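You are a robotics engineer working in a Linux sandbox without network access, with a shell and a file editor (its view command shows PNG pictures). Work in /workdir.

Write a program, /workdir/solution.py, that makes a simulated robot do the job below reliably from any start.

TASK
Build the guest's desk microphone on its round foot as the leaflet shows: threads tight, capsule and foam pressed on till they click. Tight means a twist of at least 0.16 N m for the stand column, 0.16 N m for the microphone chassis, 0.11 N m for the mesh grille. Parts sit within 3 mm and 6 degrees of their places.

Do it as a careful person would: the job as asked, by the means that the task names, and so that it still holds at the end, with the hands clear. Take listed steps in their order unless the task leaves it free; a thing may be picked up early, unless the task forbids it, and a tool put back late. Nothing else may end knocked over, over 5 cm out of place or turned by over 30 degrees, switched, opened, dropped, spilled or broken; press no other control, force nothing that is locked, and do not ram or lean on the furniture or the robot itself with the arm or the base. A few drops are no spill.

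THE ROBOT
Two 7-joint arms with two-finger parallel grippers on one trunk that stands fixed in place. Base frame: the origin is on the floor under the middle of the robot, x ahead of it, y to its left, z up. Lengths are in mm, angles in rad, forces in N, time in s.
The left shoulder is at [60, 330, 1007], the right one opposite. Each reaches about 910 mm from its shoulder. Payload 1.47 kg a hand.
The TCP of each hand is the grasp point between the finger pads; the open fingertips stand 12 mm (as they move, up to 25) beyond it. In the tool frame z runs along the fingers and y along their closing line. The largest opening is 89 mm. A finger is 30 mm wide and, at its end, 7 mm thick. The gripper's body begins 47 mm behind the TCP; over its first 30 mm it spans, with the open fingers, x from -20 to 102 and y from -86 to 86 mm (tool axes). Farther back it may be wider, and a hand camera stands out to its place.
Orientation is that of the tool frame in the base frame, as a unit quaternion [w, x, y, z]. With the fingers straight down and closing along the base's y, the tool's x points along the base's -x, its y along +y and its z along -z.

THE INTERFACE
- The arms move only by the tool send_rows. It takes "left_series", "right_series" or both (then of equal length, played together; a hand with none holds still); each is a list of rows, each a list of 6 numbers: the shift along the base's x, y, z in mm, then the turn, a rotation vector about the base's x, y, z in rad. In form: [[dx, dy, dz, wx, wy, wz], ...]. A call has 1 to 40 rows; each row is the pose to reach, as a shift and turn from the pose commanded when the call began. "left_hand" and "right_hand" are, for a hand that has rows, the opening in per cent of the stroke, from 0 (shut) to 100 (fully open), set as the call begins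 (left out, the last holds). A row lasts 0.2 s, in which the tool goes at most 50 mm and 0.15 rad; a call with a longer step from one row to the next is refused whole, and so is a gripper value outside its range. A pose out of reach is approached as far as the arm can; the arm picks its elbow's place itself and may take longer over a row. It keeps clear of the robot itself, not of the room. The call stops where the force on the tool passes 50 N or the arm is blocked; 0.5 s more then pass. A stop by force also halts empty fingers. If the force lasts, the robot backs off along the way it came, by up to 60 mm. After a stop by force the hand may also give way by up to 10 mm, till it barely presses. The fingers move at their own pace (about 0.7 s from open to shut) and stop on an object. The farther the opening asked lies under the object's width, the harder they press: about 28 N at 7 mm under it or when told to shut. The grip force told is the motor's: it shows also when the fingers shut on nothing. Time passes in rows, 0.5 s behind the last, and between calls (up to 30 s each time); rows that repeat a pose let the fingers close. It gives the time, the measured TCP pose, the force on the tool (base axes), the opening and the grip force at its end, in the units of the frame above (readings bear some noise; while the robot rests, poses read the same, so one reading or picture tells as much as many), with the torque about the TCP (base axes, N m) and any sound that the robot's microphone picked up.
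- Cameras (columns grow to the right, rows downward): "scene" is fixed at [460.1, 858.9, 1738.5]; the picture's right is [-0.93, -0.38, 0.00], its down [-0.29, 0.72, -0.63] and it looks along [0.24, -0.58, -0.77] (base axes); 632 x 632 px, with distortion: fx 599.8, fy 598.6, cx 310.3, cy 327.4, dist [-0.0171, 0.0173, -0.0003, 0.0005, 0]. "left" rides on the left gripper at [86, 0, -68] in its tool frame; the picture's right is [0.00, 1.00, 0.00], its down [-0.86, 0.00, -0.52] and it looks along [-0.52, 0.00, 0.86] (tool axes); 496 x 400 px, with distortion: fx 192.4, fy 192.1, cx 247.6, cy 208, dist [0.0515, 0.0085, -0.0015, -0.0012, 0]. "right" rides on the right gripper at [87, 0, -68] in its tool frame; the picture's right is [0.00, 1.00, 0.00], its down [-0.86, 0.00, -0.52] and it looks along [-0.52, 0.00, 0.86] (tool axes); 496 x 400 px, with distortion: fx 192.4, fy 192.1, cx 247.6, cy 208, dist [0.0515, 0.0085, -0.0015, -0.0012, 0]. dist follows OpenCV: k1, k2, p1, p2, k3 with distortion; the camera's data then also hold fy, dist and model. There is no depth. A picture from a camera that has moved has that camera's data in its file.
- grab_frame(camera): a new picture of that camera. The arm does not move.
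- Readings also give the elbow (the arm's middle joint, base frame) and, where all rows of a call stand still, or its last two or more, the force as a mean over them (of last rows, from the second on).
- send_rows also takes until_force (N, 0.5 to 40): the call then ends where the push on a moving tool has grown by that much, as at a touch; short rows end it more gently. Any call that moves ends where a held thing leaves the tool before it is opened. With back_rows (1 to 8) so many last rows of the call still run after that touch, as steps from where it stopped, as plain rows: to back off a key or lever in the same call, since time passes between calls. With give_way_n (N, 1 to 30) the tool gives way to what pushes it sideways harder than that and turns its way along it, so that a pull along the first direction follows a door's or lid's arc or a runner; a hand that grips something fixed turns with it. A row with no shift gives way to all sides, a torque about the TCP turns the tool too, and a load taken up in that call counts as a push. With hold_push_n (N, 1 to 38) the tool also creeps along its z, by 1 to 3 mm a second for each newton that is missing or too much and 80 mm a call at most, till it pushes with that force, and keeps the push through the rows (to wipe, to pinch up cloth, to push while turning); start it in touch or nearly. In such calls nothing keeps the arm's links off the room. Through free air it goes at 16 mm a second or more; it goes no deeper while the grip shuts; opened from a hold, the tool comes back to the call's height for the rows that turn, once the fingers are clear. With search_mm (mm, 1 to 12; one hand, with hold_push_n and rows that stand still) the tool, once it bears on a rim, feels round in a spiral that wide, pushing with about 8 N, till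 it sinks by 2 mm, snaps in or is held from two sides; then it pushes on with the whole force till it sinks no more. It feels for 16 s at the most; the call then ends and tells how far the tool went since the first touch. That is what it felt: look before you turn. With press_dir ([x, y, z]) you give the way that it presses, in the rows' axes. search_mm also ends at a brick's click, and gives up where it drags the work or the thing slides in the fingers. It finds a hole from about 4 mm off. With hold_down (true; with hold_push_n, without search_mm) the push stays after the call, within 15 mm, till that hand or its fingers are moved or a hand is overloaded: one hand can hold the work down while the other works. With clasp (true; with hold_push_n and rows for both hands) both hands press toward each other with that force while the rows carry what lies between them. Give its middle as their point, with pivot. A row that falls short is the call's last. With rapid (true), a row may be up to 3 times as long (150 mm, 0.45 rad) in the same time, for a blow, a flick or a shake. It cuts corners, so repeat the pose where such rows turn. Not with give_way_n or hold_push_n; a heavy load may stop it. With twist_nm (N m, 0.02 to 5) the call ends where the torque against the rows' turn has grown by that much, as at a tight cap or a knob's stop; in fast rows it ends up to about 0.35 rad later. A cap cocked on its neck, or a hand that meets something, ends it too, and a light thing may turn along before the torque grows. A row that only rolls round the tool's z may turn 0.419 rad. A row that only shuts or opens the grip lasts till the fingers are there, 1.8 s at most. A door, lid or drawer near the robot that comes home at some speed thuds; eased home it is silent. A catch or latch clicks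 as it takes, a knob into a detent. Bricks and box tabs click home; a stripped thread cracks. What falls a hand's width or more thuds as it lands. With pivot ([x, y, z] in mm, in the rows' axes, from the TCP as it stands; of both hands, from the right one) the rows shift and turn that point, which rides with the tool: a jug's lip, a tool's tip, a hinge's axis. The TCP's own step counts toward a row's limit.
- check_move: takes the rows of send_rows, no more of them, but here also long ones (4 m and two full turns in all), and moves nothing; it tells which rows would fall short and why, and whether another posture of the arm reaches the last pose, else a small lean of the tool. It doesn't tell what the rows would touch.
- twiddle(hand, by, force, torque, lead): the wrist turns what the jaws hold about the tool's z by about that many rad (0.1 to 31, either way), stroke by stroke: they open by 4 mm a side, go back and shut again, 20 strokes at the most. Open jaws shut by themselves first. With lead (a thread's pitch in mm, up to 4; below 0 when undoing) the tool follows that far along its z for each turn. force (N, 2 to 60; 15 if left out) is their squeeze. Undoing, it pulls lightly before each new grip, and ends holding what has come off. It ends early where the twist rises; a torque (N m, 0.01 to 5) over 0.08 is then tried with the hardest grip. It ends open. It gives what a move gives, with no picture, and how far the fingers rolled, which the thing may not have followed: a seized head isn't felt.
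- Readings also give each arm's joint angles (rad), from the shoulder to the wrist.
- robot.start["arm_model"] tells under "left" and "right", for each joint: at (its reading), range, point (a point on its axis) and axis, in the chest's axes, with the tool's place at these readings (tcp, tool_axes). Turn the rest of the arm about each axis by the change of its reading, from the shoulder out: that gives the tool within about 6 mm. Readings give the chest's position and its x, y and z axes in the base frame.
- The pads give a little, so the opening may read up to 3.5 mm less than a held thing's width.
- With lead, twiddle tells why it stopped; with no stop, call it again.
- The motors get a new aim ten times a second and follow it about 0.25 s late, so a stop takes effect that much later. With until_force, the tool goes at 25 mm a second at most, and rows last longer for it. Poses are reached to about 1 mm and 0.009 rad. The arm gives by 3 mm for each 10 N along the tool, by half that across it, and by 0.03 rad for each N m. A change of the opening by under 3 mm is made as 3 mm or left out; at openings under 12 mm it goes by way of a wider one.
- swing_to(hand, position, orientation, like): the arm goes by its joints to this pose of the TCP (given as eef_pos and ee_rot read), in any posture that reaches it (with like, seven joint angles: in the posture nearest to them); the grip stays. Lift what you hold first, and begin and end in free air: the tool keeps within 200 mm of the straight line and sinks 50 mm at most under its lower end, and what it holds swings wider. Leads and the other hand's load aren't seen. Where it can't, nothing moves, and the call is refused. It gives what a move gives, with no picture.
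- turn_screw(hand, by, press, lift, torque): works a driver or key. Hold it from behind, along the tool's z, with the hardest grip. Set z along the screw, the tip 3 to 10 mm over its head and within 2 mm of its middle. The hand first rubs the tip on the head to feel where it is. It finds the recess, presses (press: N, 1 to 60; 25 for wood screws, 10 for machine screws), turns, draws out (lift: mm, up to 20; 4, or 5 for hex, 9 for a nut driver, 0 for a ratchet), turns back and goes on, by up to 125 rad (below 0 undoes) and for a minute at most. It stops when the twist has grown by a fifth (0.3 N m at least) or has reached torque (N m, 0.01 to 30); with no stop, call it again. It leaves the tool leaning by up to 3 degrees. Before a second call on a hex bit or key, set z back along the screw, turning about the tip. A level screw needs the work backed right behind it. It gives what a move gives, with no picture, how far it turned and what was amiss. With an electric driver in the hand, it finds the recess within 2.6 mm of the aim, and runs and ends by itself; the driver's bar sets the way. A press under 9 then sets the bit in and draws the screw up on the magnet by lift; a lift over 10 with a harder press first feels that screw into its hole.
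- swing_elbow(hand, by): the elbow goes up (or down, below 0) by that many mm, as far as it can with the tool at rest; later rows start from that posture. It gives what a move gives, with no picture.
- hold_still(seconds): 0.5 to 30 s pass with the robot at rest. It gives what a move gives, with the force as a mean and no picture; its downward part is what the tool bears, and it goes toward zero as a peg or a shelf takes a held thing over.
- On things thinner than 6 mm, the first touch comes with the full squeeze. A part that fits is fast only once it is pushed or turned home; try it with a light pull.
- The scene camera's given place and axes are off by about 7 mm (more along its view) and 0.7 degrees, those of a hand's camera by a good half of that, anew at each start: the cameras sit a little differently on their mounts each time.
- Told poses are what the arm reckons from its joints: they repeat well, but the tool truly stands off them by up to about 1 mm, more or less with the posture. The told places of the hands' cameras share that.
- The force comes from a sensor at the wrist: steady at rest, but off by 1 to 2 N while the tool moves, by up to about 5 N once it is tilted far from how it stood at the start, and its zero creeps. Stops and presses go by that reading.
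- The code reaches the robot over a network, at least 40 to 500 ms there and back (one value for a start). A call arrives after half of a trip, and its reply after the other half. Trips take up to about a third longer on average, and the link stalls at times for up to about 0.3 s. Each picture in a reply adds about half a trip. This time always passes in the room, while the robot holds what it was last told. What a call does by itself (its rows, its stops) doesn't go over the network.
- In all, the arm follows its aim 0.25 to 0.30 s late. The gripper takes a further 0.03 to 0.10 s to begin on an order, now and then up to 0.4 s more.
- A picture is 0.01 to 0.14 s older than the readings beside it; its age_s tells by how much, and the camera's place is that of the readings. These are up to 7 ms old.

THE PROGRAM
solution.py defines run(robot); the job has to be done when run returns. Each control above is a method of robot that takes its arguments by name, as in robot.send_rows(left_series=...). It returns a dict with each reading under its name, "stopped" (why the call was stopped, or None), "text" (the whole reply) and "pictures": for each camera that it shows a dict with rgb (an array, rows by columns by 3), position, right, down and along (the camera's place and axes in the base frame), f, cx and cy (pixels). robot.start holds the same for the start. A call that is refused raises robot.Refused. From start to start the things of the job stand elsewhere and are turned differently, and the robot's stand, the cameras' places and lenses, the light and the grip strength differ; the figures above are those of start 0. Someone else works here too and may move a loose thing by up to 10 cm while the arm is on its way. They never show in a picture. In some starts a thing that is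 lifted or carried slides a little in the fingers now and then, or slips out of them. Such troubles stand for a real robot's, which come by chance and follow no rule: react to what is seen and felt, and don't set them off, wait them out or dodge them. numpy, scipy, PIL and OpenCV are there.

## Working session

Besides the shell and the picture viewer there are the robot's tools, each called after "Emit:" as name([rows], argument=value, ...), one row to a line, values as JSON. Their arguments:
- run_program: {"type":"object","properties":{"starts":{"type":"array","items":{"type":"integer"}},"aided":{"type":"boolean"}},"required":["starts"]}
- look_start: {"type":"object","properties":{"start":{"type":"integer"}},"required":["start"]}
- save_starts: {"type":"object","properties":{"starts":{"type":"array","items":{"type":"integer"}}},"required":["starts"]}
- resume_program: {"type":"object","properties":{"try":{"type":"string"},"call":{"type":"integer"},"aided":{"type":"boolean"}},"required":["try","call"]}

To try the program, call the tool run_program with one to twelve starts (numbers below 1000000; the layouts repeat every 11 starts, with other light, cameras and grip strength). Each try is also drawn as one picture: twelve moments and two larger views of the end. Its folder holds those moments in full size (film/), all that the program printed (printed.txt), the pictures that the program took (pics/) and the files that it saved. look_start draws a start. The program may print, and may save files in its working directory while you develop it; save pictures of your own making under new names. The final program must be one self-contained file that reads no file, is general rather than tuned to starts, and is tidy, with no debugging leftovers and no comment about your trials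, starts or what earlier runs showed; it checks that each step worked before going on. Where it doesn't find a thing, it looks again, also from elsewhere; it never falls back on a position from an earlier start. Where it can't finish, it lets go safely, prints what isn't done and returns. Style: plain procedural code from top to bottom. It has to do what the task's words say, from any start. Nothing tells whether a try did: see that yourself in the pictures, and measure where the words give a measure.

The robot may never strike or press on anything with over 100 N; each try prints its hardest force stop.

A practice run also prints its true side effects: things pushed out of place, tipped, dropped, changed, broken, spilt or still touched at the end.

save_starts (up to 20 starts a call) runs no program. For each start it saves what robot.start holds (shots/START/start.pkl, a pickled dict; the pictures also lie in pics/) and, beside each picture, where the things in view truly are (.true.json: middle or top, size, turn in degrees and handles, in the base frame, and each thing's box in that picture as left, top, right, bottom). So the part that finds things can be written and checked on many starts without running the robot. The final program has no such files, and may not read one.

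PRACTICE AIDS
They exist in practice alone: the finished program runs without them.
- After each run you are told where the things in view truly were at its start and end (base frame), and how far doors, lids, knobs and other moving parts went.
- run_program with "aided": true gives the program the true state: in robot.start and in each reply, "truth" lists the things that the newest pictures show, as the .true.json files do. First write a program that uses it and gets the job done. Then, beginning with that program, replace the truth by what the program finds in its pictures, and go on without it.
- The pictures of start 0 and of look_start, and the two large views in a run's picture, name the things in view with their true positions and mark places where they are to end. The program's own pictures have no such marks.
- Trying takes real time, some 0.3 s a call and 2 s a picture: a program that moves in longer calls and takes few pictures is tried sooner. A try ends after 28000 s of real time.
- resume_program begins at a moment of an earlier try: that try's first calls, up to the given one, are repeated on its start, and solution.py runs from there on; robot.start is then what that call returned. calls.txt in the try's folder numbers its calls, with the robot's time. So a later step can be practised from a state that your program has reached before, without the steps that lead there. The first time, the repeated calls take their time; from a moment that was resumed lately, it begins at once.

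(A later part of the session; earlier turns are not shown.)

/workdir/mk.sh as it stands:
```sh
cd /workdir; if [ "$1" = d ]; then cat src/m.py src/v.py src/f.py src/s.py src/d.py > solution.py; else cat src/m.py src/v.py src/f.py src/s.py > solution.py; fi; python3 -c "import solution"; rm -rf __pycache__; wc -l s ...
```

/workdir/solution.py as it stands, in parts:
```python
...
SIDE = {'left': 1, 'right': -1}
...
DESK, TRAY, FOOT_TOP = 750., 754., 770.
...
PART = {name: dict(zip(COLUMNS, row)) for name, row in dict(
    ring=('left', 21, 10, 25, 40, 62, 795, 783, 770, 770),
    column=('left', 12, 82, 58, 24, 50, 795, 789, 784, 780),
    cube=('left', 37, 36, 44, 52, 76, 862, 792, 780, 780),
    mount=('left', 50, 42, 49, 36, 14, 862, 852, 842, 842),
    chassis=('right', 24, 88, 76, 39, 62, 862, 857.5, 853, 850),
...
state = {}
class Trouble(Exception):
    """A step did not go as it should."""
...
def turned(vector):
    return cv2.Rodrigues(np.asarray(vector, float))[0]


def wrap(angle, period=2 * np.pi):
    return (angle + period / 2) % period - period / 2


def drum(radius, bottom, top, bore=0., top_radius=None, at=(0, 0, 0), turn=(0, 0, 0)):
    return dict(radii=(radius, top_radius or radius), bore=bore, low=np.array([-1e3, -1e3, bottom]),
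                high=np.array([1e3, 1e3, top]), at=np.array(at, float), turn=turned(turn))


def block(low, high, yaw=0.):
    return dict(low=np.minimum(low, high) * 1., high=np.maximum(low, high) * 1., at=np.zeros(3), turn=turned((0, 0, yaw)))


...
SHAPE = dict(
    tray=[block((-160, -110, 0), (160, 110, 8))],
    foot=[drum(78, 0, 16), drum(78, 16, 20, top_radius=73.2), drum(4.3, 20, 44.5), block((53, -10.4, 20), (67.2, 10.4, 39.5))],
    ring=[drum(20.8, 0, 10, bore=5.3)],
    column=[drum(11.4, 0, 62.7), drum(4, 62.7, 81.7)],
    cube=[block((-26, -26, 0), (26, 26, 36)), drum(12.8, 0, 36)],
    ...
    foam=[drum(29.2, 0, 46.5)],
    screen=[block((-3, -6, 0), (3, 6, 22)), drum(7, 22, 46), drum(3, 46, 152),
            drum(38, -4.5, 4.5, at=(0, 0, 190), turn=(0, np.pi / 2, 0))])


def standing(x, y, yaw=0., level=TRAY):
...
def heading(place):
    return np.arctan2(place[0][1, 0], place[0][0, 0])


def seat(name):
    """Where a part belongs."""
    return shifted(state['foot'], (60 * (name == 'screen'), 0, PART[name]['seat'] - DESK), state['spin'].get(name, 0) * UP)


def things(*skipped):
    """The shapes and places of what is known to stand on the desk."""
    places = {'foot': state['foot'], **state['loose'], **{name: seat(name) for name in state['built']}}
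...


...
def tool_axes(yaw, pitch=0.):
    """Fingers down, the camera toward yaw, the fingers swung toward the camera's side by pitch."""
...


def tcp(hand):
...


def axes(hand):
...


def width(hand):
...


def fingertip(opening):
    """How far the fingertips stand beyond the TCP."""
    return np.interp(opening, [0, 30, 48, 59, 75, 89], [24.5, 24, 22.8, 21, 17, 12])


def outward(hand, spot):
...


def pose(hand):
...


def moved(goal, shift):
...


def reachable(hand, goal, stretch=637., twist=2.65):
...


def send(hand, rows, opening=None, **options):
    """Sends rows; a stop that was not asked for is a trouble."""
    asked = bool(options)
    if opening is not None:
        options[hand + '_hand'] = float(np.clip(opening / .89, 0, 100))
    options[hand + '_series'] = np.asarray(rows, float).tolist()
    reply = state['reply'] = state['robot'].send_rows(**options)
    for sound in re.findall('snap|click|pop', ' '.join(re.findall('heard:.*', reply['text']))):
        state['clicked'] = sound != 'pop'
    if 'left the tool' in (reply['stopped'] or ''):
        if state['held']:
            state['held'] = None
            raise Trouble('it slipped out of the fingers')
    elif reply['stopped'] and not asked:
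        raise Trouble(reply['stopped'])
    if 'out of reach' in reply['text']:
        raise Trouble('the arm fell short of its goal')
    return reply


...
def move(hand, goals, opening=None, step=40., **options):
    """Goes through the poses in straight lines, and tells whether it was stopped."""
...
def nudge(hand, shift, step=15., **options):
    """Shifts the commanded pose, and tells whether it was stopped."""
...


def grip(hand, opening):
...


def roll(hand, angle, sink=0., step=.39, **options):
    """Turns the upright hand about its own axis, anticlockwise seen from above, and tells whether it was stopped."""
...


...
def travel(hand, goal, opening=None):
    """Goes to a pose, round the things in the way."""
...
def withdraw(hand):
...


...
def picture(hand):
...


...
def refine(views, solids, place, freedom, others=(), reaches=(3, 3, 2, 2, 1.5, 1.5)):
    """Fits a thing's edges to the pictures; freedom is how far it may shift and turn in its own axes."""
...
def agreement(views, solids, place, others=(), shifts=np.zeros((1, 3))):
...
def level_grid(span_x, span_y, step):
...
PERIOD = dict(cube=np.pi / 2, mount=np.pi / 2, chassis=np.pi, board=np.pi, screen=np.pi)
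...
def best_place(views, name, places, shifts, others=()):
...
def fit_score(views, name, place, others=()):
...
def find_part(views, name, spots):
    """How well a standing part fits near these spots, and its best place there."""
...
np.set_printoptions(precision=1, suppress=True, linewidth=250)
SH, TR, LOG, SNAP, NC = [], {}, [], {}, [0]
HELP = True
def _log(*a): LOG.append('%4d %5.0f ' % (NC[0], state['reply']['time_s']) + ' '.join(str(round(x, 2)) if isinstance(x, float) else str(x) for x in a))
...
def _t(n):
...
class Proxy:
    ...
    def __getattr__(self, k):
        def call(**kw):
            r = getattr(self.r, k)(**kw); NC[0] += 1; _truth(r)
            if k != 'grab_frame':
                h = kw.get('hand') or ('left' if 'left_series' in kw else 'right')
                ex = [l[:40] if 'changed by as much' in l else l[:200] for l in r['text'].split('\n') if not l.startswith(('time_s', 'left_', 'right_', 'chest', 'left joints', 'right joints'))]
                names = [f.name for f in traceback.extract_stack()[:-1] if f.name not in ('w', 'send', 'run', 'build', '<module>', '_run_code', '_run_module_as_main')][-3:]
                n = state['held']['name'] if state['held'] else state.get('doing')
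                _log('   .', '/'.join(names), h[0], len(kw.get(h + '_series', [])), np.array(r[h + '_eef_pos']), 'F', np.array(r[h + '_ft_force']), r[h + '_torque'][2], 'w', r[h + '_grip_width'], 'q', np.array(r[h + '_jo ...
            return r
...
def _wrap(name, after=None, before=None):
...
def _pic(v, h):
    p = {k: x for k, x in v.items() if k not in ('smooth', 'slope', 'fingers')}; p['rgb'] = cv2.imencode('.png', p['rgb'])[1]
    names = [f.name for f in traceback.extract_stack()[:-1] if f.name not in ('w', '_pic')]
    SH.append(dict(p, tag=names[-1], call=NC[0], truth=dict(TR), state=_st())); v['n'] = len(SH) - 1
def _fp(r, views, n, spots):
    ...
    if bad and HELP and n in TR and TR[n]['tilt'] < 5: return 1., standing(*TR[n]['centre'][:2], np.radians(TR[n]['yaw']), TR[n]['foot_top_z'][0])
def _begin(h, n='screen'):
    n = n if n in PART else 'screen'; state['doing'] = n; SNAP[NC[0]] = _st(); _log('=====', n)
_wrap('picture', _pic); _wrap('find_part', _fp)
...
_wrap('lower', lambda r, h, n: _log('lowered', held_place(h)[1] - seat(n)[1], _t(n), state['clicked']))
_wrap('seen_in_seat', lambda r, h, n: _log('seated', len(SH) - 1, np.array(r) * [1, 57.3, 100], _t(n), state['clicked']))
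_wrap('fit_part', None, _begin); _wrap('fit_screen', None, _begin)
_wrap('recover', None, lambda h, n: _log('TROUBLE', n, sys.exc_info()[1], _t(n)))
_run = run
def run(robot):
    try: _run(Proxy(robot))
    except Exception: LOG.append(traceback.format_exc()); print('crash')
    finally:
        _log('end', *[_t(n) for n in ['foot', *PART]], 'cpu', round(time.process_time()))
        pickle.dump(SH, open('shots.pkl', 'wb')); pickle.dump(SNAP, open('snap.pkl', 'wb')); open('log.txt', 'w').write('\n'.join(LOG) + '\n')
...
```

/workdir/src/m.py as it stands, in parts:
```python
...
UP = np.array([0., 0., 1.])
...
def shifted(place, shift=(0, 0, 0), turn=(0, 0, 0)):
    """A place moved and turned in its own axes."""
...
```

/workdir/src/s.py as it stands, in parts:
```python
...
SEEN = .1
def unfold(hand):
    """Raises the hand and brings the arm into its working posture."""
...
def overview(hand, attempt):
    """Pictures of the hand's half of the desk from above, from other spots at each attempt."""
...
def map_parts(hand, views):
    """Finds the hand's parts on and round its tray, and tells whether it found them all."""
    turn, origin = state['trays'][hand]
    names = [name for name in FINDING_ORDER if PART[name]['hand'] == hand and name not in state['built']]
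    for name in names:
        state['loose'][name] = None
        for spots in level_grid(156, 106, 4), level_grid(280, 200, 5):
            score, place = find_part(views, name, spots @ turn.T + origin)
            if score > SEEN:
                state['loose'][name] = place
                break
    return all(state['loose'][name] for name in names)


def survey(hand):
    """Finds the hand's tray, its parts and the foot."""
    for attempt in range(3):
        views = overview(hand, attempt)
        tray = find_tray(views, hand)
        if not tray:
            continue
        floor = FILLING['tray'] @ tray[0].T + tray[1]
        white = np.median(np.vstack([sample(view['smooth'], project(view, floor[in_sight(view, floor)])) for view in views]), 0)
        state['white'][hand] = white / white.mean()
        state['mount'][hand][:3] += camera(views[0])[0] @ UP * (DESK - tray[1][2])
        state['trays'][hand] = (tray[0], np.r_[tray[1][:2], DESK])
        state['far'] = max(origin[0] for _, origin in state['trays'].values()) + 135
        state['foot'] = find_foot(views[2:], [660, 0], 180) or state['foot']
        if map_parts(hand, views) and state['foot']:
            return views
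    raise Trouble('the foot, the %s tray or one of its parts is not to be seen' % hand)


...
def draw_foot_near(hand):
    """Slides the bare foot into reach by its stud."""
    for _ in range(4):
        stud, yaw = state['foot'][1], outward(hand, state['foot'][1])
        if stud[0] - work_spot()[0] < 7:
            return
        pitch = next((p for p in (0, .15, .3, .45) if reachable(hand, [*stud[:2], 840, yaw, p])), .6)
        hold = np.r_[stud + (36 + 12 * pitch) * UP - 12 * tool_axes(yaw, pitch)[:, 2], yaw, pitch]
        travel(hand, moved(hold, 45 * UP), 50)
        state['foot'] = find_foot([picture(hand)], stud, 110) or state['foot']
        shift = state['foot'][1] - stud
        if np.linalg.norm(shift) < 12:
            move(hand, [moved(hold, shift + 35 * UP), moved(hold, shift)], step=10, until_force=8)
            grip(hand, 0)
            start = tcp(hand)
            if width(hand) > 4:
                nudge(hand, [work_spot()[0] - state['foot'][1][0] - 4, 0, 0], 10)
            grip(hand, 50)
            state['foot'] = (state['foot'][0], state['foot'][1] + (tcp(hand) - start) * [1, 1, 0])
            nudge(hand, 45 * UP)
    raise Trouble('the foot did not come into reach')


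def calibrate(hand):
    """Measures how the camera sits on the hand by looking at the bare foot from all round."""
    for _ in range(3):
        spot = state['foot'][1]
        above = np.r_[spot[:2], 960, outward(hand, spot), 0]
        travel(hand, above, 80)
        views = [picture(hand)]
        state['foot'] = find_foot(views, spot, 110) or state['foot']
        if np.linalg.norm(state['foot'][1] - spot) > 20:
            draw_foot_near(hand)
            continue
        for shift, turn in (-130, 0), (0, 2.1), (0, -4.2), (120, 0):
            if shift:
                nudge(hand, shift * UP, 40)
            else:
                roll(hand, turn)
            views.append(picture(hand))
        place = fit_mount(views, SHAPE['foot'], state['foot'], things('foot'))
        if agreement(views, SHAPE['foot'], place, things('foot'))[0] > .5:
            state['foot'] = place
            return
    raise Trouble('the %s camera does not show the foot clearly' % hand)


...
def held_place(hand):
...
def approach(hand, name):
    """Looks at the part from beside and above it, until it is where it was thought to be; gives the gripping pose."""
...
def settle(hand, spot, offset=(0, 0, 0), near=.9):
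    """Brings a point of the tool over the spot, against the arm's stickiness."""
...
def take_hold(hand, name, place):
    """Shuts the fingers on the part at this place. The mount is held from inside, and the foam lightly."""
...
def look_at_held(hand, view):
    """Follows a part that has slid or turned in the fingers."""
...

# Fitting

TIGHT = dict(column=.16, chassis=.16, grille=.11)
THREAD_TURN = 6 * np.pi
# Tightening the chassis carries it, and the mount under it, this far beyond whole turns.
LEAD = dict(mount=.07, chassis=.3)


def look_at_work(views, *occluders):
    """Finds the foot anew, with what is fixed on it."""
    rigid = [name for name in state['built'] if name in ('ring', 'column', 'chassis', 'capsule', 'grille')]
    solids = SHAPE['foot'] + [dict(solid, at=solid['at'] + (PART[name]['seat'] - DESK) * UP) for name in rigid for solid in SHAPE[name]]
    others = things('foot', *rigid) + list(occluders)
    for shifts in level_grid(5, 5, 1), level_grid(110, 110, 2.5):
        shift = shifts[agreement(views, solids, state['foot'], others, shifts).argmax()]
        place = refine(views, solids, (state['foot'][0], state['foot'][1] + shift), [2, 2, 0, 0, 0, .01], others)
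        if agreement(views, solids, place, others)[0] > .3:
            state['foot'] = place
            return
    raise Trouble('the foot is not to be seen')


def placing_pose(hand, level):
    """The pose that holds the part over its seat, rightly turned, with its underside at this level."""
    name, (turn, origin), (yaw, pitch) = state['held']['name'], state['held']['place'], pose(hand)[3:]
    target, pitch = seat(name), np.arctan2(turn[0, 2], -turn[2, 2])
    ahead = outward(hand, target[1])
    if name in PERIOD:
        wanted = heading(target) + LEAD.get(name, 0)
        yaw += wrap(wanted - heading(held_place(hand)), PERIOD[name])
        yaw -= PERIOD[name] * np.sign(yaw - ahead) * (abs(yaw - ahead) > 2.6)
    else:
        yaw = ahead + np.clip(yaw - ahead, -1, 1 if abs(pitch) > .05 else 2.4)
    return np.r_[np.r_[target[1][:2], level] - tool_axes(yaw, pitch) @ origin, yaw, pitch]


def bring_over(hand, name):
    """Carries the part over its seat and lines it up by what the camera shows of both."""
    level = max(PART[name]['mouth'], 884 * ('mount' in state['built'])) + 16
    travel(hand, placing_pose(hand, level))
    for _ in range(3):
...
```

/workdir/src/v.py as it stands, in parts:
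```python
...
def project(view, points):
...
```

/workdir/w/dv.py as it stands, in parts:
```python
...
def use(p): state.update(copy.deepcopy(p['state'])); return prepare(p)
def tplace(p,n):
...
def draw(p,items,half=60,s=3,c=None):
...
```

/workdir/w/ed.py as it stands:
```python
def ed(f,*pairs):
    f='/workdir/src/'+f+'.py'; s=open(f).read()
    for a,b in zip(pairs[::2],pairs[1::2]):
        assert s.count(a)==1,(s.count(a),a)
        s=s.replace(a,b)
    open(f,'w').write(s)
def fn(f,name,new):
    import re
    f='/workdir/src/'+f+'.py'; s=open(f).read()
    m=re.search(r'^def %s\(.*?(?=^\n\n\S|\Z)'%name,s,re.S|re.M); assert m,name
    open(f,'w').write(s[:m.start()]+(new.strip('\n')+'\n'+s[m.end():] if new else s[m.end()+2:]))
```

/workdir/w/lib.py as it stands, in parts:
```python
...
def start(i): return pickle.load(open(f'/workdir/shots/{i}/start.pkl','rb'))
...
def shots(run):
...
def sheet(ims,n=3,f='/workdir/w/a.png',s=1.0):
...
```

```bash
cd /workdir; cat > w/t9.py <<'EOF'
from dv import *
ims=[]
S=shots('019_start38')
for p in [p for p in S if p['tag'] in ('look_at_plug',)][-2:]+[S[-1]]:
    v=use(p); t=p['truth']['screen']; pl=tplace(p,'screen'); print(t)
    c=project(v,pl[1]+25*UP)
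    ims.append(draw(v,[('screen',pl)],45,4,c))
for p in [p for p in S if p['tag'] in ('look_at_plug',)][-2:]+[S[-1]]:
    v=use(p); pl=tplace(p,'screen'); c=project(v,pl[1]+25*UP); v['rgb']=np.uint8((v['rgb']/255.)**.55*255)
    ims.append(draw(v,[('screen',shifted(pl,(0,500,0)))],45,4,c))
sheet(ims,3)
EOF
cd w; python3 t9.py
```

```text
{'name': 'pop screen', 'centre': [588.0, -15.0, 913.0], 'size': [14.0, 76.0, 228.0], 'yaw': -89.0, 'tilt': 0, 'foot_top_z': [799.0, 1028.0]}
{'name': 'pop screen', 'centre': [588.0, -16.0, 913.0], 'size': [14.0, 76.0, 228.0], 'yaw': -89.0, 'tilt': 1, 'foot_top_z': [799.0, 1027.0]}
{'name': 'pop screen', 'centre': [587.0, -15.0, 884.0], 'size': [14.0, 76.0, 228.0], 'yaw': -90.0, 'tilt': 1, 'foot_top_z': [770.0, 998.0]}
```

View /workdir/w/a.png

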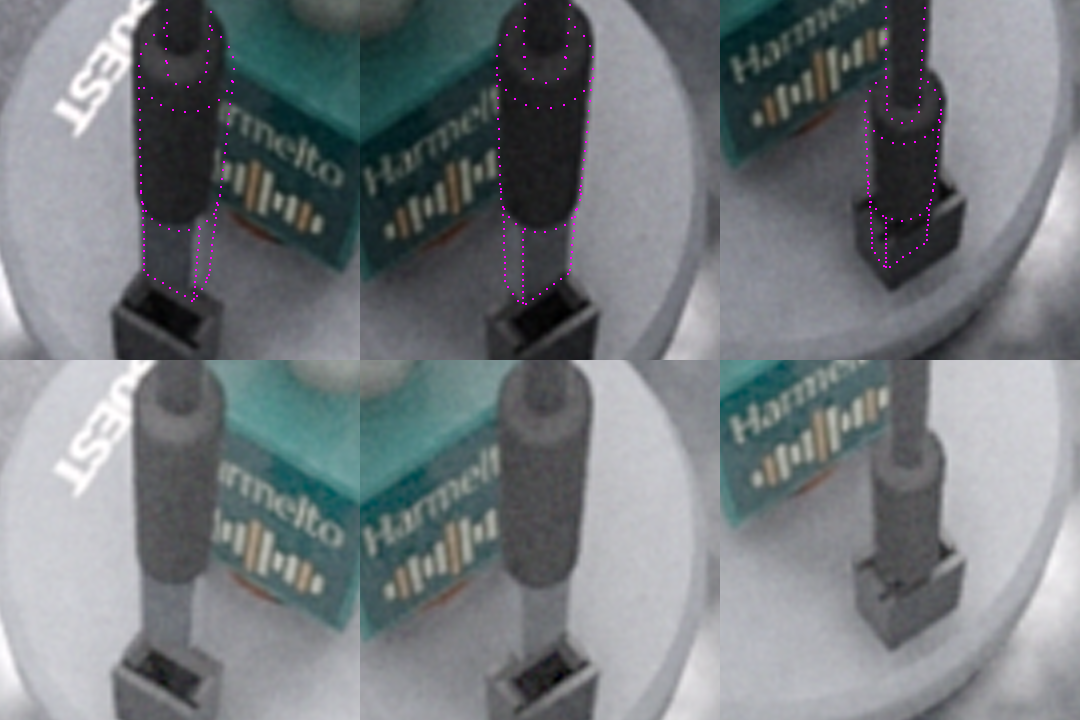

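```bash
cd /workdir; rm -rf src_v2; cp -r src src_v2; cd w; python3 - <<'EOF'
from ed import *
ed('m','''screen=[block((-3, -6, 0), (3, 6, 22)), drum(7, 22, 46), drum(3, 46, 152),''','''screen=[block((-3, -5, 0), (3, 5, 22)), drum(6.7, 22, 50), drum(3, 50, 152),''',
'''            drum(38, -4.5, 4.5, at=(0, 0, 190), turn=(0, np.pi / 2, 0))])
''','''            drum(38, -4.5, 4.5, at=(0, 0, 190), turn=(0, np.pi / 2, 0))])
SHAPE['socket'] = SHAPE['foot'][3:]
''',
'''def send(hand''','''def least_pitch(hand, spot, yaw, pitches=(0, .15, .3, .45, .6)):
    return next((pitch for pitch in pitches if reachable(hand, [*spot, yaw, pitch])), pitches[-1])


def send(hand''',
'''def fingertip(opening):''','''def push(hand):
    return state['reply'][hand + '_ft_force'][2]


def fingertip(opening):''')
s=open('/workdir/src/s.py').read()
s=s[:s.index('# Fitting')]+'''# Fitting

# For each thread: the twist that counts as tight, the twist that it is turned to, and the push on it meanwhile.
# The push holds the foot still, and squeezes the ring so that the column stays tight under the later parts.
THREAD = dict(column=(.16, .25, 8), chassis=(.16, .33, 3), grille=(.11, .24, 3))
THREAD_TURN = 6 * np.pi
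CLICKING = 'capsule', 'foam'
# Tightening the chassis carries it, and the mount under it, this far beyond whole turns.
LEAD = dict(mount=.055, chassis=.35)


def look_at_work(views, *occluders):
    """Finds the foot anew, with what is fixed on it."""
    rigid = [name for name in state['built'] if name in ('ring', 'column', 'chassis', 'capsule', 'grille')]
    solids = SHAPE['foot'] + [dict(solid, at=solid['at'] + (PART[name]['seat'] - DESK) * UP)
                              for name in rigid for solid in SHAPE[name] if 'radii' in solid]
    others, covers = things('foot', *rigid) + list(occluders), things('foot') + list(occluders)
    for shifts in level_grid(5, 5, 1), level_grid(110, 110, 2.5):
        shift = shifts[agreement(views, solids, state['foot'], others, shifts).argmax()]
        places = [shifted((state['foot'][0], state['foot'][1] + shift), turn=spin * UP) for spin in np.r_[0, -.8:.81:.05]]
        place = places[np.argmax([fit_score(views, 'socket', p, covers) + .2 * (p is places[0]) for p in places])]
        place = refine(views, solids, place, [2, 2, 0, 0, 0, .01], others)
        if agreement(views, solids, place, others)[0] > .3:
            state['foot'] = place
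            return
    raise Trouble('the foot is not to be seen')


def placing_pose(hand, level):
    """The pose that holds the part over its seat, rightly turned, with its underside at this level."""
    name, (turn, origin), yaw = state['held']['name'], state['held']['place'], pose(hand)[3]
    target, pitch = seat(name), np.arctan2(turn[0, 2], -turn[2, 2])
    ahead = outward(hand, target[1])
    if name in PERIOD:
        wanted = heading(target) + LEAD.get(name, 0)
        yaw += wrap(wanted - heading(held_place(hand)), PERIOD[name])
        yaw -= PERIOD[name] * np.sign(yaw - ahead) * (abs(yaw - ahead) > 2.6)
    else:
        yaw = ahead + np.clip(yaw - ahead, -1, 1 if abs(pitch) > .05 else 2.4)
    return np.r_[np.r_[target[1][:2], level] - tool_axes(yaw, pitch) @ origin, yaw, pitch]


def bring_over(hand, name):
    """Carries the part over its seat and lines it up by what the camera shows of both."""
    level = max(PART[name]['mouth'], 884 * ('mount' in state['built'])) + 16
    travel(hand, placing_pose(hand, level))
    for _ in range(3):
        view = picture(hand)
        look_at_held(hand, view)
        look_at_work([view], (SHAPE[name], held_place(hand)))
        goal = placing_pose(hand, level)
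        near = np.linalg.norm(goal[:2] - tcp(hand)[:2]) < 4
        move(hand, goal, step=20)
        if near:
            break


def lower(hand, name):
    """Lowers the part until it rests, feeling round for the way in where it meets a rim; tells whether it went in."""
    part, spot = PART[name], seat(name)[1]
    probes = [(0, 0, 0)] * 2 + [(r * np.cos(a), r * np.sin(a), 0) for r, count in ((1.1, 6), (2.3, 10))
                                for a in pose(hand)[3] + np.arange(count) * 2 * np.pi / count]
    move(hand, placing_pose(hand, part['mouth'] + 4), step=5, until_force=4)
    for probe in probes:
        settle(hand, spot + probe, state['held']['place'][1], .5)
        for level, step in (part['touch'] + 6, 4), (part['touch'] - 5 * (name != 'board'), 1.5):
            depth = held_place(hand)[1][2] - level
            if depth > 0 and nudge(hand, -depth * UP, step, until_force=4):
                break
        if held_place(hand)[1][2] > part['entered'] and name != 'screen' and not any(probe):
            look_at_held(hand, picture(hand))
        if held_place(hand)[1][2] <= part['entered']:
            return True
        nudge(hand, 5 * UP)
    return False


def let_go(hand, name):
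    state['held'] = None
    grip(hand, PART[name]['clear'])


def regrip(hand, name, back):
    """Takes a new, upright grip on a part that sits on its thread, with the wrist turned back.

    Gives the twist and the push that the free hand read meanwhile."""
    state['held'] = None
    grip(hand, PART[name]['held'] + 14)
    if abs(pose(hand)[4]) > .03:
        move(hand, np.r_[seat(name)[1][:2], PART[name]['touch'] + PART[name]['grip'], pose(hand)[3], 0])
    roll(hand, back)
    settle(hand, seat(name)[1])
    twist = np.mean([send(hand, [np.zeros(6)])[hand + '_torque'][2] for _ in range(1 if back else 4)])
    free = twist, push(hand)
    grip(hand, 0)
    if abs(width(hand) - PART[name]['held']) > 4:
        raise Trouble('the fingers lost it on the thread')
    return free


def wrist_room(hand, name, needed):
    """Makes room for the wrist to turn on, and gives it. The chassis can be gripped anew only after half a turn."""
    ahead = outward(hand, seat(name)[1])
    if pose(hand)[3] - needed < ahead - 2.6:
        regrip(hand, name, np.pi if name == 'chassis' else ahead + 2.4 - pose(hand)[3])
    return pose(hand)[3] - ahead + 2.6


def run_down(hand, name, step):
    """Turns the part down its thread in long strokes, till shortly before it tightens."""
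    if abs(pose(hand)[4]) > .03:
        regrip(hand, name, 0)
    left, lead = THREAD_TURN - .25, (PART[name]['touch'] - PART[name]['seat']) / THREAD_TURN
    while left > .05:
        stroke = min(left, wrist_room(hand, name, min(left, 1)))
        if roll(hand, -stroke, lead * stroke, step, twist_nm=.15):
            break
        left -= stroke


def tighten(hand, name):
    """Turns the part on in small steps, until the wrist feels a twist well over the one that counts as tight."""
    tight, wanted, bearing = THREAD[name]
    wrist_room(hand, name, 1.6 if name == 'column' else 1)
    free_twist, free_push = regrip(hand, name, 0)
    for _ in range(5):
        if abs(push(hand) - free_push - bearing) > 1.5:
            nudge(hand, (push(hand) - free_push - bearing) / 2.5 * UP)
    felt = [0.] * 12
    for _ in range(120):
        wrist_room(hand, name, .1)
        roll(hand, -.08 if max(felt[-2:]) < .05 else -.025)
        felt.append(state['reply'][hand + '_torque'][2] - free_twist)
        if np.mean(felt[-3:]) > wanted or np.mean(felt[-12:]) > tight + .04:
            print('The %s is tight at %.2f N m.' % (name, np.mean(felt[-3:])))
            return
    raise Trouble('the thread does not tighten')


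def press(hand):
    """Presses straight down, a little harder each time, until it clicks."""
    free = push(hand)
    for _ in range(15):
        if not state['clicked'] and push(hand) - free < 32:
            nudge(hand, -2 * UP, 1)
    nudge(hand, max(0, push(hand) - free) / 1.5 * UP)


def over_work(name):
    """The height of the TCP at which the empty fingers clear the work, with this part on it."""
    return max(PART[n]['seat'] + PART[n]['height'] for n in state['built'] + [name]) + 36


def press_home(hand, name):
    """Presses with the fingertips on a part that has not clicked yet, or has come out of its click."""
    top = seat(name)[1] + PART[name]['height'] * UP
    yaw = outward(hand, top)
    pitch = least_pitch(hand, top + 38 * UP, yaw)
    for _ in range(2):
        if not state['clicked']:
            travel(hand, np.r_[top + 14 * UP - tool_axes(yaw, pitch) @ [-12 * (pitch > 0), 0, 24], yaw, pitch], 12)
            nudge(hand, -28 * UP, 2, until_force=3)
            press(hand)
            nudge(hand, 16 * UP)
    if not state['clicked']:
        raise Trouble('the %s did not click' % name)


def look_at_seat(hand, name):
    """Where the part is seen on the work, or None. The board is looked at from the side of its face."""
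    if name == 'board':
        ahead = outward(hand, seat(name)[1])
        roll(hand, ahead + wrap(heading(seat(name)) + np.pi / 2 - ahead, np.pi) - pose(hand)[3])
    views, others = [picture(hand)], things(name)
    look_at_work(views, (SHAPE[name], seat(name)))
    spins = np.arange(-.75, .76, .05) if name in ('cube', 'mount') else np.arange(-1.55, 1.56, .1) if name == 'chassis' else [0]
    place = best_place(views, name, [shifted(seat(name), turn=spin * UP) for spin in spins], np.outer(np.arange(-1, 40), UP), others)
    place = refine(views, SHAPE[name], place, [.5, .5, 2, 0, 0, .05 * any(spins)], others)
    return place if fit_score(views, name, place, others) > SEEN else None


def sits(name, place):
    spin = wrap(heading(place) - heading(seat(name)) - LEAD.get(name, 0)) if name in ('cube', 'mount') else 0
    return place[1][2] < PART[name]['seat'] + 3 and abs(spin) < .065


def take_again(hand, name, place):
    """Grips a part that lies on the work."""
    ahead = outward(hand, place[1])
    yaw = ahead + wrap(heading(place) + np.pi / 2 * (name == 'chassis') - ahead, PERIOD.get(name, .01))
    hold = np.r_[place[1] + PART[name]['grip'] * UP, yaw, 0]
    move(hand, np.r_[hold[:2], tcp(hand)[2], hold[3:]], PART[name]['clear'])
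    descend(hand, hold)
    take_hold(hand, name, place)


def fit_part(hand, name, place):
    """Fits a part from where it stands, or from the place on the work where it lies already, and checks it."""
    state['clicked'] = bool(place) and state['clicked']
    if not place:
        pick_up(hand, name)
        bring_over(hand, name)
    elif name in THREAD or not sits(name, place):
        take_again(hand, name, place)
    on_thread = place and name in THREAD and place[1][2] < PART[name]['entered']
    if state['held'] and not on_thread and not lower(hand, name):
        raise Trouble('it does not go into its place')
    if name in THREAD:
        state['held'] = None
        run_down(hand, name, .1 if place else .39)
        tighten(hand, name)
    elif name == 'capsule' and state['held']:
        press(hand)
    if name == 'chassis':
        state['spin']['chassis'] = state['spin']['board'] = wrap(pose(hand)[3] + np.pi / 2 - heading(state['foot']), np.pi)
    let_go(hand, name)
    nudge(hand, max(0, over_work(name) - tcp(hand)[2]) * UP)
    if name in CLICKING:
        press_home(hand, name)
    place = look_at_seat(hand, name)
    if not place or not sits(name, place):
        raise Trouble('it is not seen in its seat')


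# The pop screen

def push_foot_back():
    """Slides the microphone back to where the foot stood, with two fingertips on its rim."""
    turn, spot = state['foot']
    hand = 'right' if spot[1] > -10 else 'left'
    behind = np.r_[spot + [-112, 0, 27.5], -np.pi * SIDE[hand], -.35]
    travel(hand, moved(behind, [-30, 0, 40]), 60)
    move(hand, behind, step=10)
    nudge(hand, [state['drawn'] + 22, 0, 0], 5, until_force=30)
    state.update(foot=(turn, spot + [tcp(hand)[0] - behind[0] - 22, 0, 0]), drawn=0)
    nudge(hand, [-40, 0, 10])
    withdraw(hand)


def look_at_socket(hand, yaw):
    travel(hand, np.r_[seat('screen')[1] + turned(yaw * UP) @ [-125, 0, 80], yaw, .7], 60)
    return picture(hand)


def pinch_pose(place, pitch):
    """The pose that pinches the top of the screen's disc, so that it hangs straight."""
    yaw = wrap(heading(place) + np.pi / 2, np.pi)
    return np.r_[place[1] + 190 * place[0][:, 2] - 31 * tool_axes(yaw, pitch)[:, 2], yaw, pitch]


def pick_up_screen(hand, pitch):
    for _ in range(3):
        expected, views = state['loose']['screen'], []
        for x, y, z, yaw, tilt in (-100, 110, 230, -.6, .65), (-100, 15, 255, 0, .55):
            travel(hand, np.r_[expected[1] + [x, y, z], yaw, tilt], 60)
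            views.append(picture(hand))
        score, place = find_part(views, 'screen', level_grid(120, 120, 3) + expected[1])
        if score < SEEN:
            raise Trouble('it is no longer where it was seen')
        state['loose']['screen'] = place
        if np.linalg.norm(place[1] - expected[1]) < 15:
            break
    hold = moved(pinch_pose(place, pitch), 133 * (UP - place[0][:, 2]))
    move(hand, moved(hold, -50 * tool_axes(*hold[3:])[:, 2]), 40)
    descend(hand, hold)
    take_hold(hand, 'screen', place)
    nudge(hand, 55 * UP, 5)


def look_at_plug(hand, other):
    """The holding hand cannot see the plug, so the other one looks at it and at the socket from two sides."""
    place = state['loose']['screen'] = held_place(hand)
    views = [look_at_socket(other, yaw) for yaw in sorted((.7, 1.5), key=lambda a: abs(a - pose(other)[3]))]
    state['loose']['screen'] = None
    look_at_work(views, (SHAPE['screen'], place))
    disc = place[1] + 200 * place[0][:, 2]
    shifts = np.vstack([level_grid(20, 20, 1) + z * UP for z in range(-9, 10)])
    plug = place[1] + shifts[agreement(views, SHAPE['screen'][:2], place, things(), shifts).argmax()]
    swing = turned(np.cross(place[0][:, 2], disc - plug) / 200)
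    turn, origin = refine(views, SHAPE['screen'], (swing @ place[0], plug), [2, 2, 2, .01, .01, .02], things())
    state['held']['place'] = axes(hand).T @ turn, (origin - tcp(hand)) @ axes(hand)


def plug_in(hand, other):
    """Carries the screen round the near side of the microphone and sets its plug into the socket."""
    goal, turn = placing_pose(hand, PART['screen']['mouth'] + 17), state['foot'][0]
    move(hand, [moved(goal, turn @ shift) for shift in ((-115, -88, 0), (-20, -88, 0), (12, -60, 0), (2, 0, 0))], step=15)
    for attempt in range(6):
        look_at_plug(hand, other)
        near = np.linalg.norm((held_place(hand)[1] - seat('screen')[1])[:2]) < 4
        move(hand, placing_pose(hand, PART['screen']['mouth'] + 10), step=5)
        if near or attempt > 1:
            if lower(hand, 'screen'):
                return
            nudge(hand, 8 * UP)
    raise Trouble('its plug does not go into the socket')


def look_at_screen(hand):
    """Backs off from the disc, and sees how far it leans in its socket."""
    nudge(hand, -60 * axes(hand)[:, 2])
    nudge(hand, tool_axes(pose(hand)[3]) @ [-60, 0, 30])
    views, leans = [picture(hand)], np.arange(-.06, .061, .004)
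    scores = [agreement(views, SHAPE['screen'][2:], shifted(seat('screen'), turn=(0, lean, 0)), things())[0] for lean in leans]
    return leans[np.argmax(scores)]


def fit_screen(hand, other):
    """Fits the screen on the microphone at its own place, and sets it upright in the play of its socket."""
    if state['drawn'] > 15:
        push_foot_back()
    look_at_work([look_at_socket(other, 1.5)])
    pitch = least_pitch(hand, seat('screen')[1] + [-12, 0, 255], 0, (.45, .55, .65, .75))
    pick_up_screen(hand, pitch)
    plug_in(hand, other)
    upright = pinch_pose(seat('screen'), pitch)
    for attempt in range(5):
        state['held'] = None
        send(hand, np.zeros((6, 6)), 12.5)
        let_go(hand, 'screen')
        lean = look_at_screen(hand)
        if abs(lean) < .018 or attempt == 4:
            break
        hold = pinch_pose(shifted(seat('screen'), turn=(0, lean, 0)), pitch)
        move(hand, moved(hold, -55 * axes(hand)[:, 2]), 19)
        descend(hand, hold)
        grip(hand, 0)
        move(hand, [moved(upright, 3 * UP), moved(upright, -UP)], step=2)
    views = [picture(other)]
    heights = np.outer(np.arange(-3, 25), UP)
    scores = agreement(views, SHAPE['screen'][1:3], seat('screen'), things(), heights)
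    if scores.max() < .15 or heights[scores.argmax(), 2] > 4:
        raise Trouble('it is not seen in its socket')


# The whole job

def free_hand(hand):
    """Sets down what the hand still holds where it was taken, and lifts the empty fingers clear."""
    if state['held'] and state['held']['hand'] == hand:
        name, source = state['held']['name'], state['held']['source']
        nudge(hand, max(0, PART[name]['mouth'] + 16 - held_place(hand)[1][2]) * UP, 5, until_force=12)
        travel(hand, moved(source, 48 * UP))
        move(hand, moved(source, -5 * UP), step=4, until_force=4)
        let_go(hand, name)
    elif state['reply'][hand + '_grasp_force'] > 1:
        grip(hand, width(hand) + 12)
    nudge(hand, np.clip(1030 - tcp(hand)[2], 1, 60) * UP)


def find_again(hand, name):
    """Looks for a part anew after a trouble. Gives its place if it lies on the work, else None."""
    spot = seat(name)[1]
    for attempt in range(3):
        if name != 'screen' and (attempt or np.linalg.norm((tcp(hand) - spot)[:2]) < 60):
            travel(hand, [*spot[:2], min(over_work(name) + 25, 1035), outward(hand, spot) + attempt - 1, 0], PART[name]['clear'])
            place = look_at_seat(hand, name)
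            if place:
                return place
        withdraw(hand)
        unfold(hand)
        map_parts(hand, overview(hand, attempt))
        if state['loose'][name]:
            return None
    raise Trouble('the %s is not to be seen standing anywhere' % name)


def fit(name):
    """Fits one part, beginning anew after each trouble."""
    hand = PART[name]['hand']
    for attempt in range(6):
        place = find_again(hand, name) if attempt or not state['loose'][name] else None
        try:
            if name == 'screen':
                fit_screen(hand, 'right')
            else:
                fit_part(hand, name, place)
            state['built'].append(name)
            return
        except Trouble as trouble:
            print('The %s: %s.' % (name, trouble))
            free_hand(hand)
    raise Trouble('the %s could not be fitted' % name)


def build():
    for hand in SIDE:
        unfold(hand)
    views = {'left': survey('left')}
    withdraw('left')
    views['right'] = survey('right')
    draw_foot_near('right')
    calibrate('right')
    withdraw('right')
    calibrate('left')
    for hand in SIDE:
        map_parts(hand, views[hand])
    working = 'left'
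    for name, part in PART.items():
        if part['hand'] != working:
            withdraw(working)
            working = part['hand']
        fit(name)
    withdraw(working)
    press_home('right', 'foam')


def run(robot):
    state.update(robot=robot, reply=robot.start, foot=None, drawn=0., trays={}, far=2000., loose={}, held=None, built=[],
                 spin={}, clicked=False, mount={hand: np.zeros(6) for hand in SIDE}, white={hand: np.ones(3) for hand in SIDE})
    try:
        build()
        print('The microphone is built.')
    except (Trouble, robot.Refused) as trouble:
        print('Stopped: %s. Not fitted: %s.' % (trouble, ', '.join(name for name in PART if name not in state['built']) or 'nothing'))
    for hand in SIDE:
        try:
            free_hand(hand)
            withdraw(hand)
        except (Trouble, robot.Refused) as trouble:
            print('The %s hand could not be taken back: %s.' % (hand, trouble))
'''
open('/workdir/src/s.py','w').write(s)
fn('s','pick_up','''def descend(hand, hold):
    if move(hand, hold, step=5, until_force=6) and tcp(hand)[2] > hold[2] + 3:
        raise Trouble('the fingers met something on the way down')
    settle(hand, hold[:3])


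def pick_up(hand, name):
    hold = approach(hand, name)
    move(hand, np.r_[hold[:2], tcp(hand)[2] - 8, hold[3:]])
    descend(hand, hold)
    take_hold(hand, name, state['loose'][name])
    nudge(hand, 48 * UP, 10)
''')
ed('s','''        pitch = next((p for p in (0, .15, .3, .45) if reachable(hand, [*stud[:2], 840, yaw, p])), .6)
''','''        pitch = least_pitch(hand, [*stud[:2], 840], yaw)
''','''            state['foot'] = (state['foot'][0], state['foot'][1] + (tcp(hand) - start) * [1, 1, 0])
''','''            state['foot'] = (state['foot'][0], state['foot'][1] + (tcp(hand) - start) * [1, 1, 0])
            state['drawn'] += start[0] - tcp(hand)[0]
''','''    for _ in range(3):
        spot = state['foot'][1]
        above = np.r_[spot[:2], 960, outward(hand, spot), 0]''','''    for least in .6, .55, .45:
        spot = state['foot'][1]
        above = np.r_[spot[:2], 960, outward(hand, spot), 0]''','''things('foot'))[0] > .5:''','''things('foot'))[0] > least:''',
'''        state['loose'][name] = None
        for spots in level_grid(156, 106, 4), level_grid(280, 200, 5):
            score, place = find_part(views, name, spots @ turn.T + origin)
            if score > SEEN:
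                state['loose'][name] = place
                break
''','''        best, state['loose'][name] = SEEN, None
        for spots in level_grid(156, 106, 4), level_grid(300, 220, 5):
            score, place = find_part(views, name, spots @ turn.T + origin)
            if score > best:
                best, state['loose'][name] = 1.5 * score, place
            if score > 1.7 * SEEN:
                break
''','''        if map_parts(hand, views) and state['foot']:
            return views
    raise Trouble('the foot, the %s tray or one of its parts is not to be seen' % hand)''','''        if (map_parts(hand, views) or attempt == 2) and (state['foot'] or hand == 'left'):
            return views
    raise Trouble('the foot or the %s tray is not to be seen' % hand)''')
ed('d','HELP = True','HELP = False',
'''_wrap('seen_in_seat', lambda r, h, n: _log('seated', len(SH) - 1, np.array(r) * [1, 57.3, 100], _t(n), state['clicked']))''',
'''_wrap('look_at_seat', lambda r, h, n: _log('seated', len(SH) - 1, r and np.array([r[1][2] - PART[n]['seat'], 57.3 * wrap(heading(r) - heading(seat(n))), 100 * fit_score(LAST, n, r, things(n))]), _t(n), state['clicked']))
_wrap('look_at_screen', lambda r, h: _log('lean', len(SH) - 1, float(r * 114), _t('screen')))
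_wrap('tighten', lambda r, h, n: _log('tight', n, _t(n), _t('foot'), _t('column'), _t('mount')))''',
'''_wrap('fit_part', None, _begin); _wrap('fit_screen', None, _begin)
_wrap('recover', None, lambda h, n: _log('TROUBLE', n, sys.exc_info()[1], _t(n)))''','''_wrap('fit', None, _begin)
_print = print
def print(s): _log('SAY' if 'tight at' in s or 'is built' in s else 'TROUBLE', s, _t(state.get('doing')) if 'tight' not in s else '')''',
'''def _begin(h, n='screen'):
    n = n if n in PART else 'screen'; state''','''def _begin(n):
    state''',
"SH, TR, LOG, SNAP, NC = [], {}, [], {}, [0]","SH, TR, LOG, SNAP, NC, LAST = [], {}, [], {}, [0], [0]",
"; v['n'] = len(SH) - 1","; v['n'] = len(SH) - 1; LAST[0] = v", "print('crash')", "_print('crash')", "'screw_down' in names", "'tighten' in names")
EOF
cd ..; sh mk.sh d; python3 -m pyflakes solution.py 2>/dev/null | head
```

```text
1337 solution.py
```

```bash
cd /workdir/w; python3 -c "
from ed import *
ed('s','step, twist_nm=.15','step, twist_nm=.2')"; cd ..; sh mk.sh d
```

```text
1337 solution.py
```

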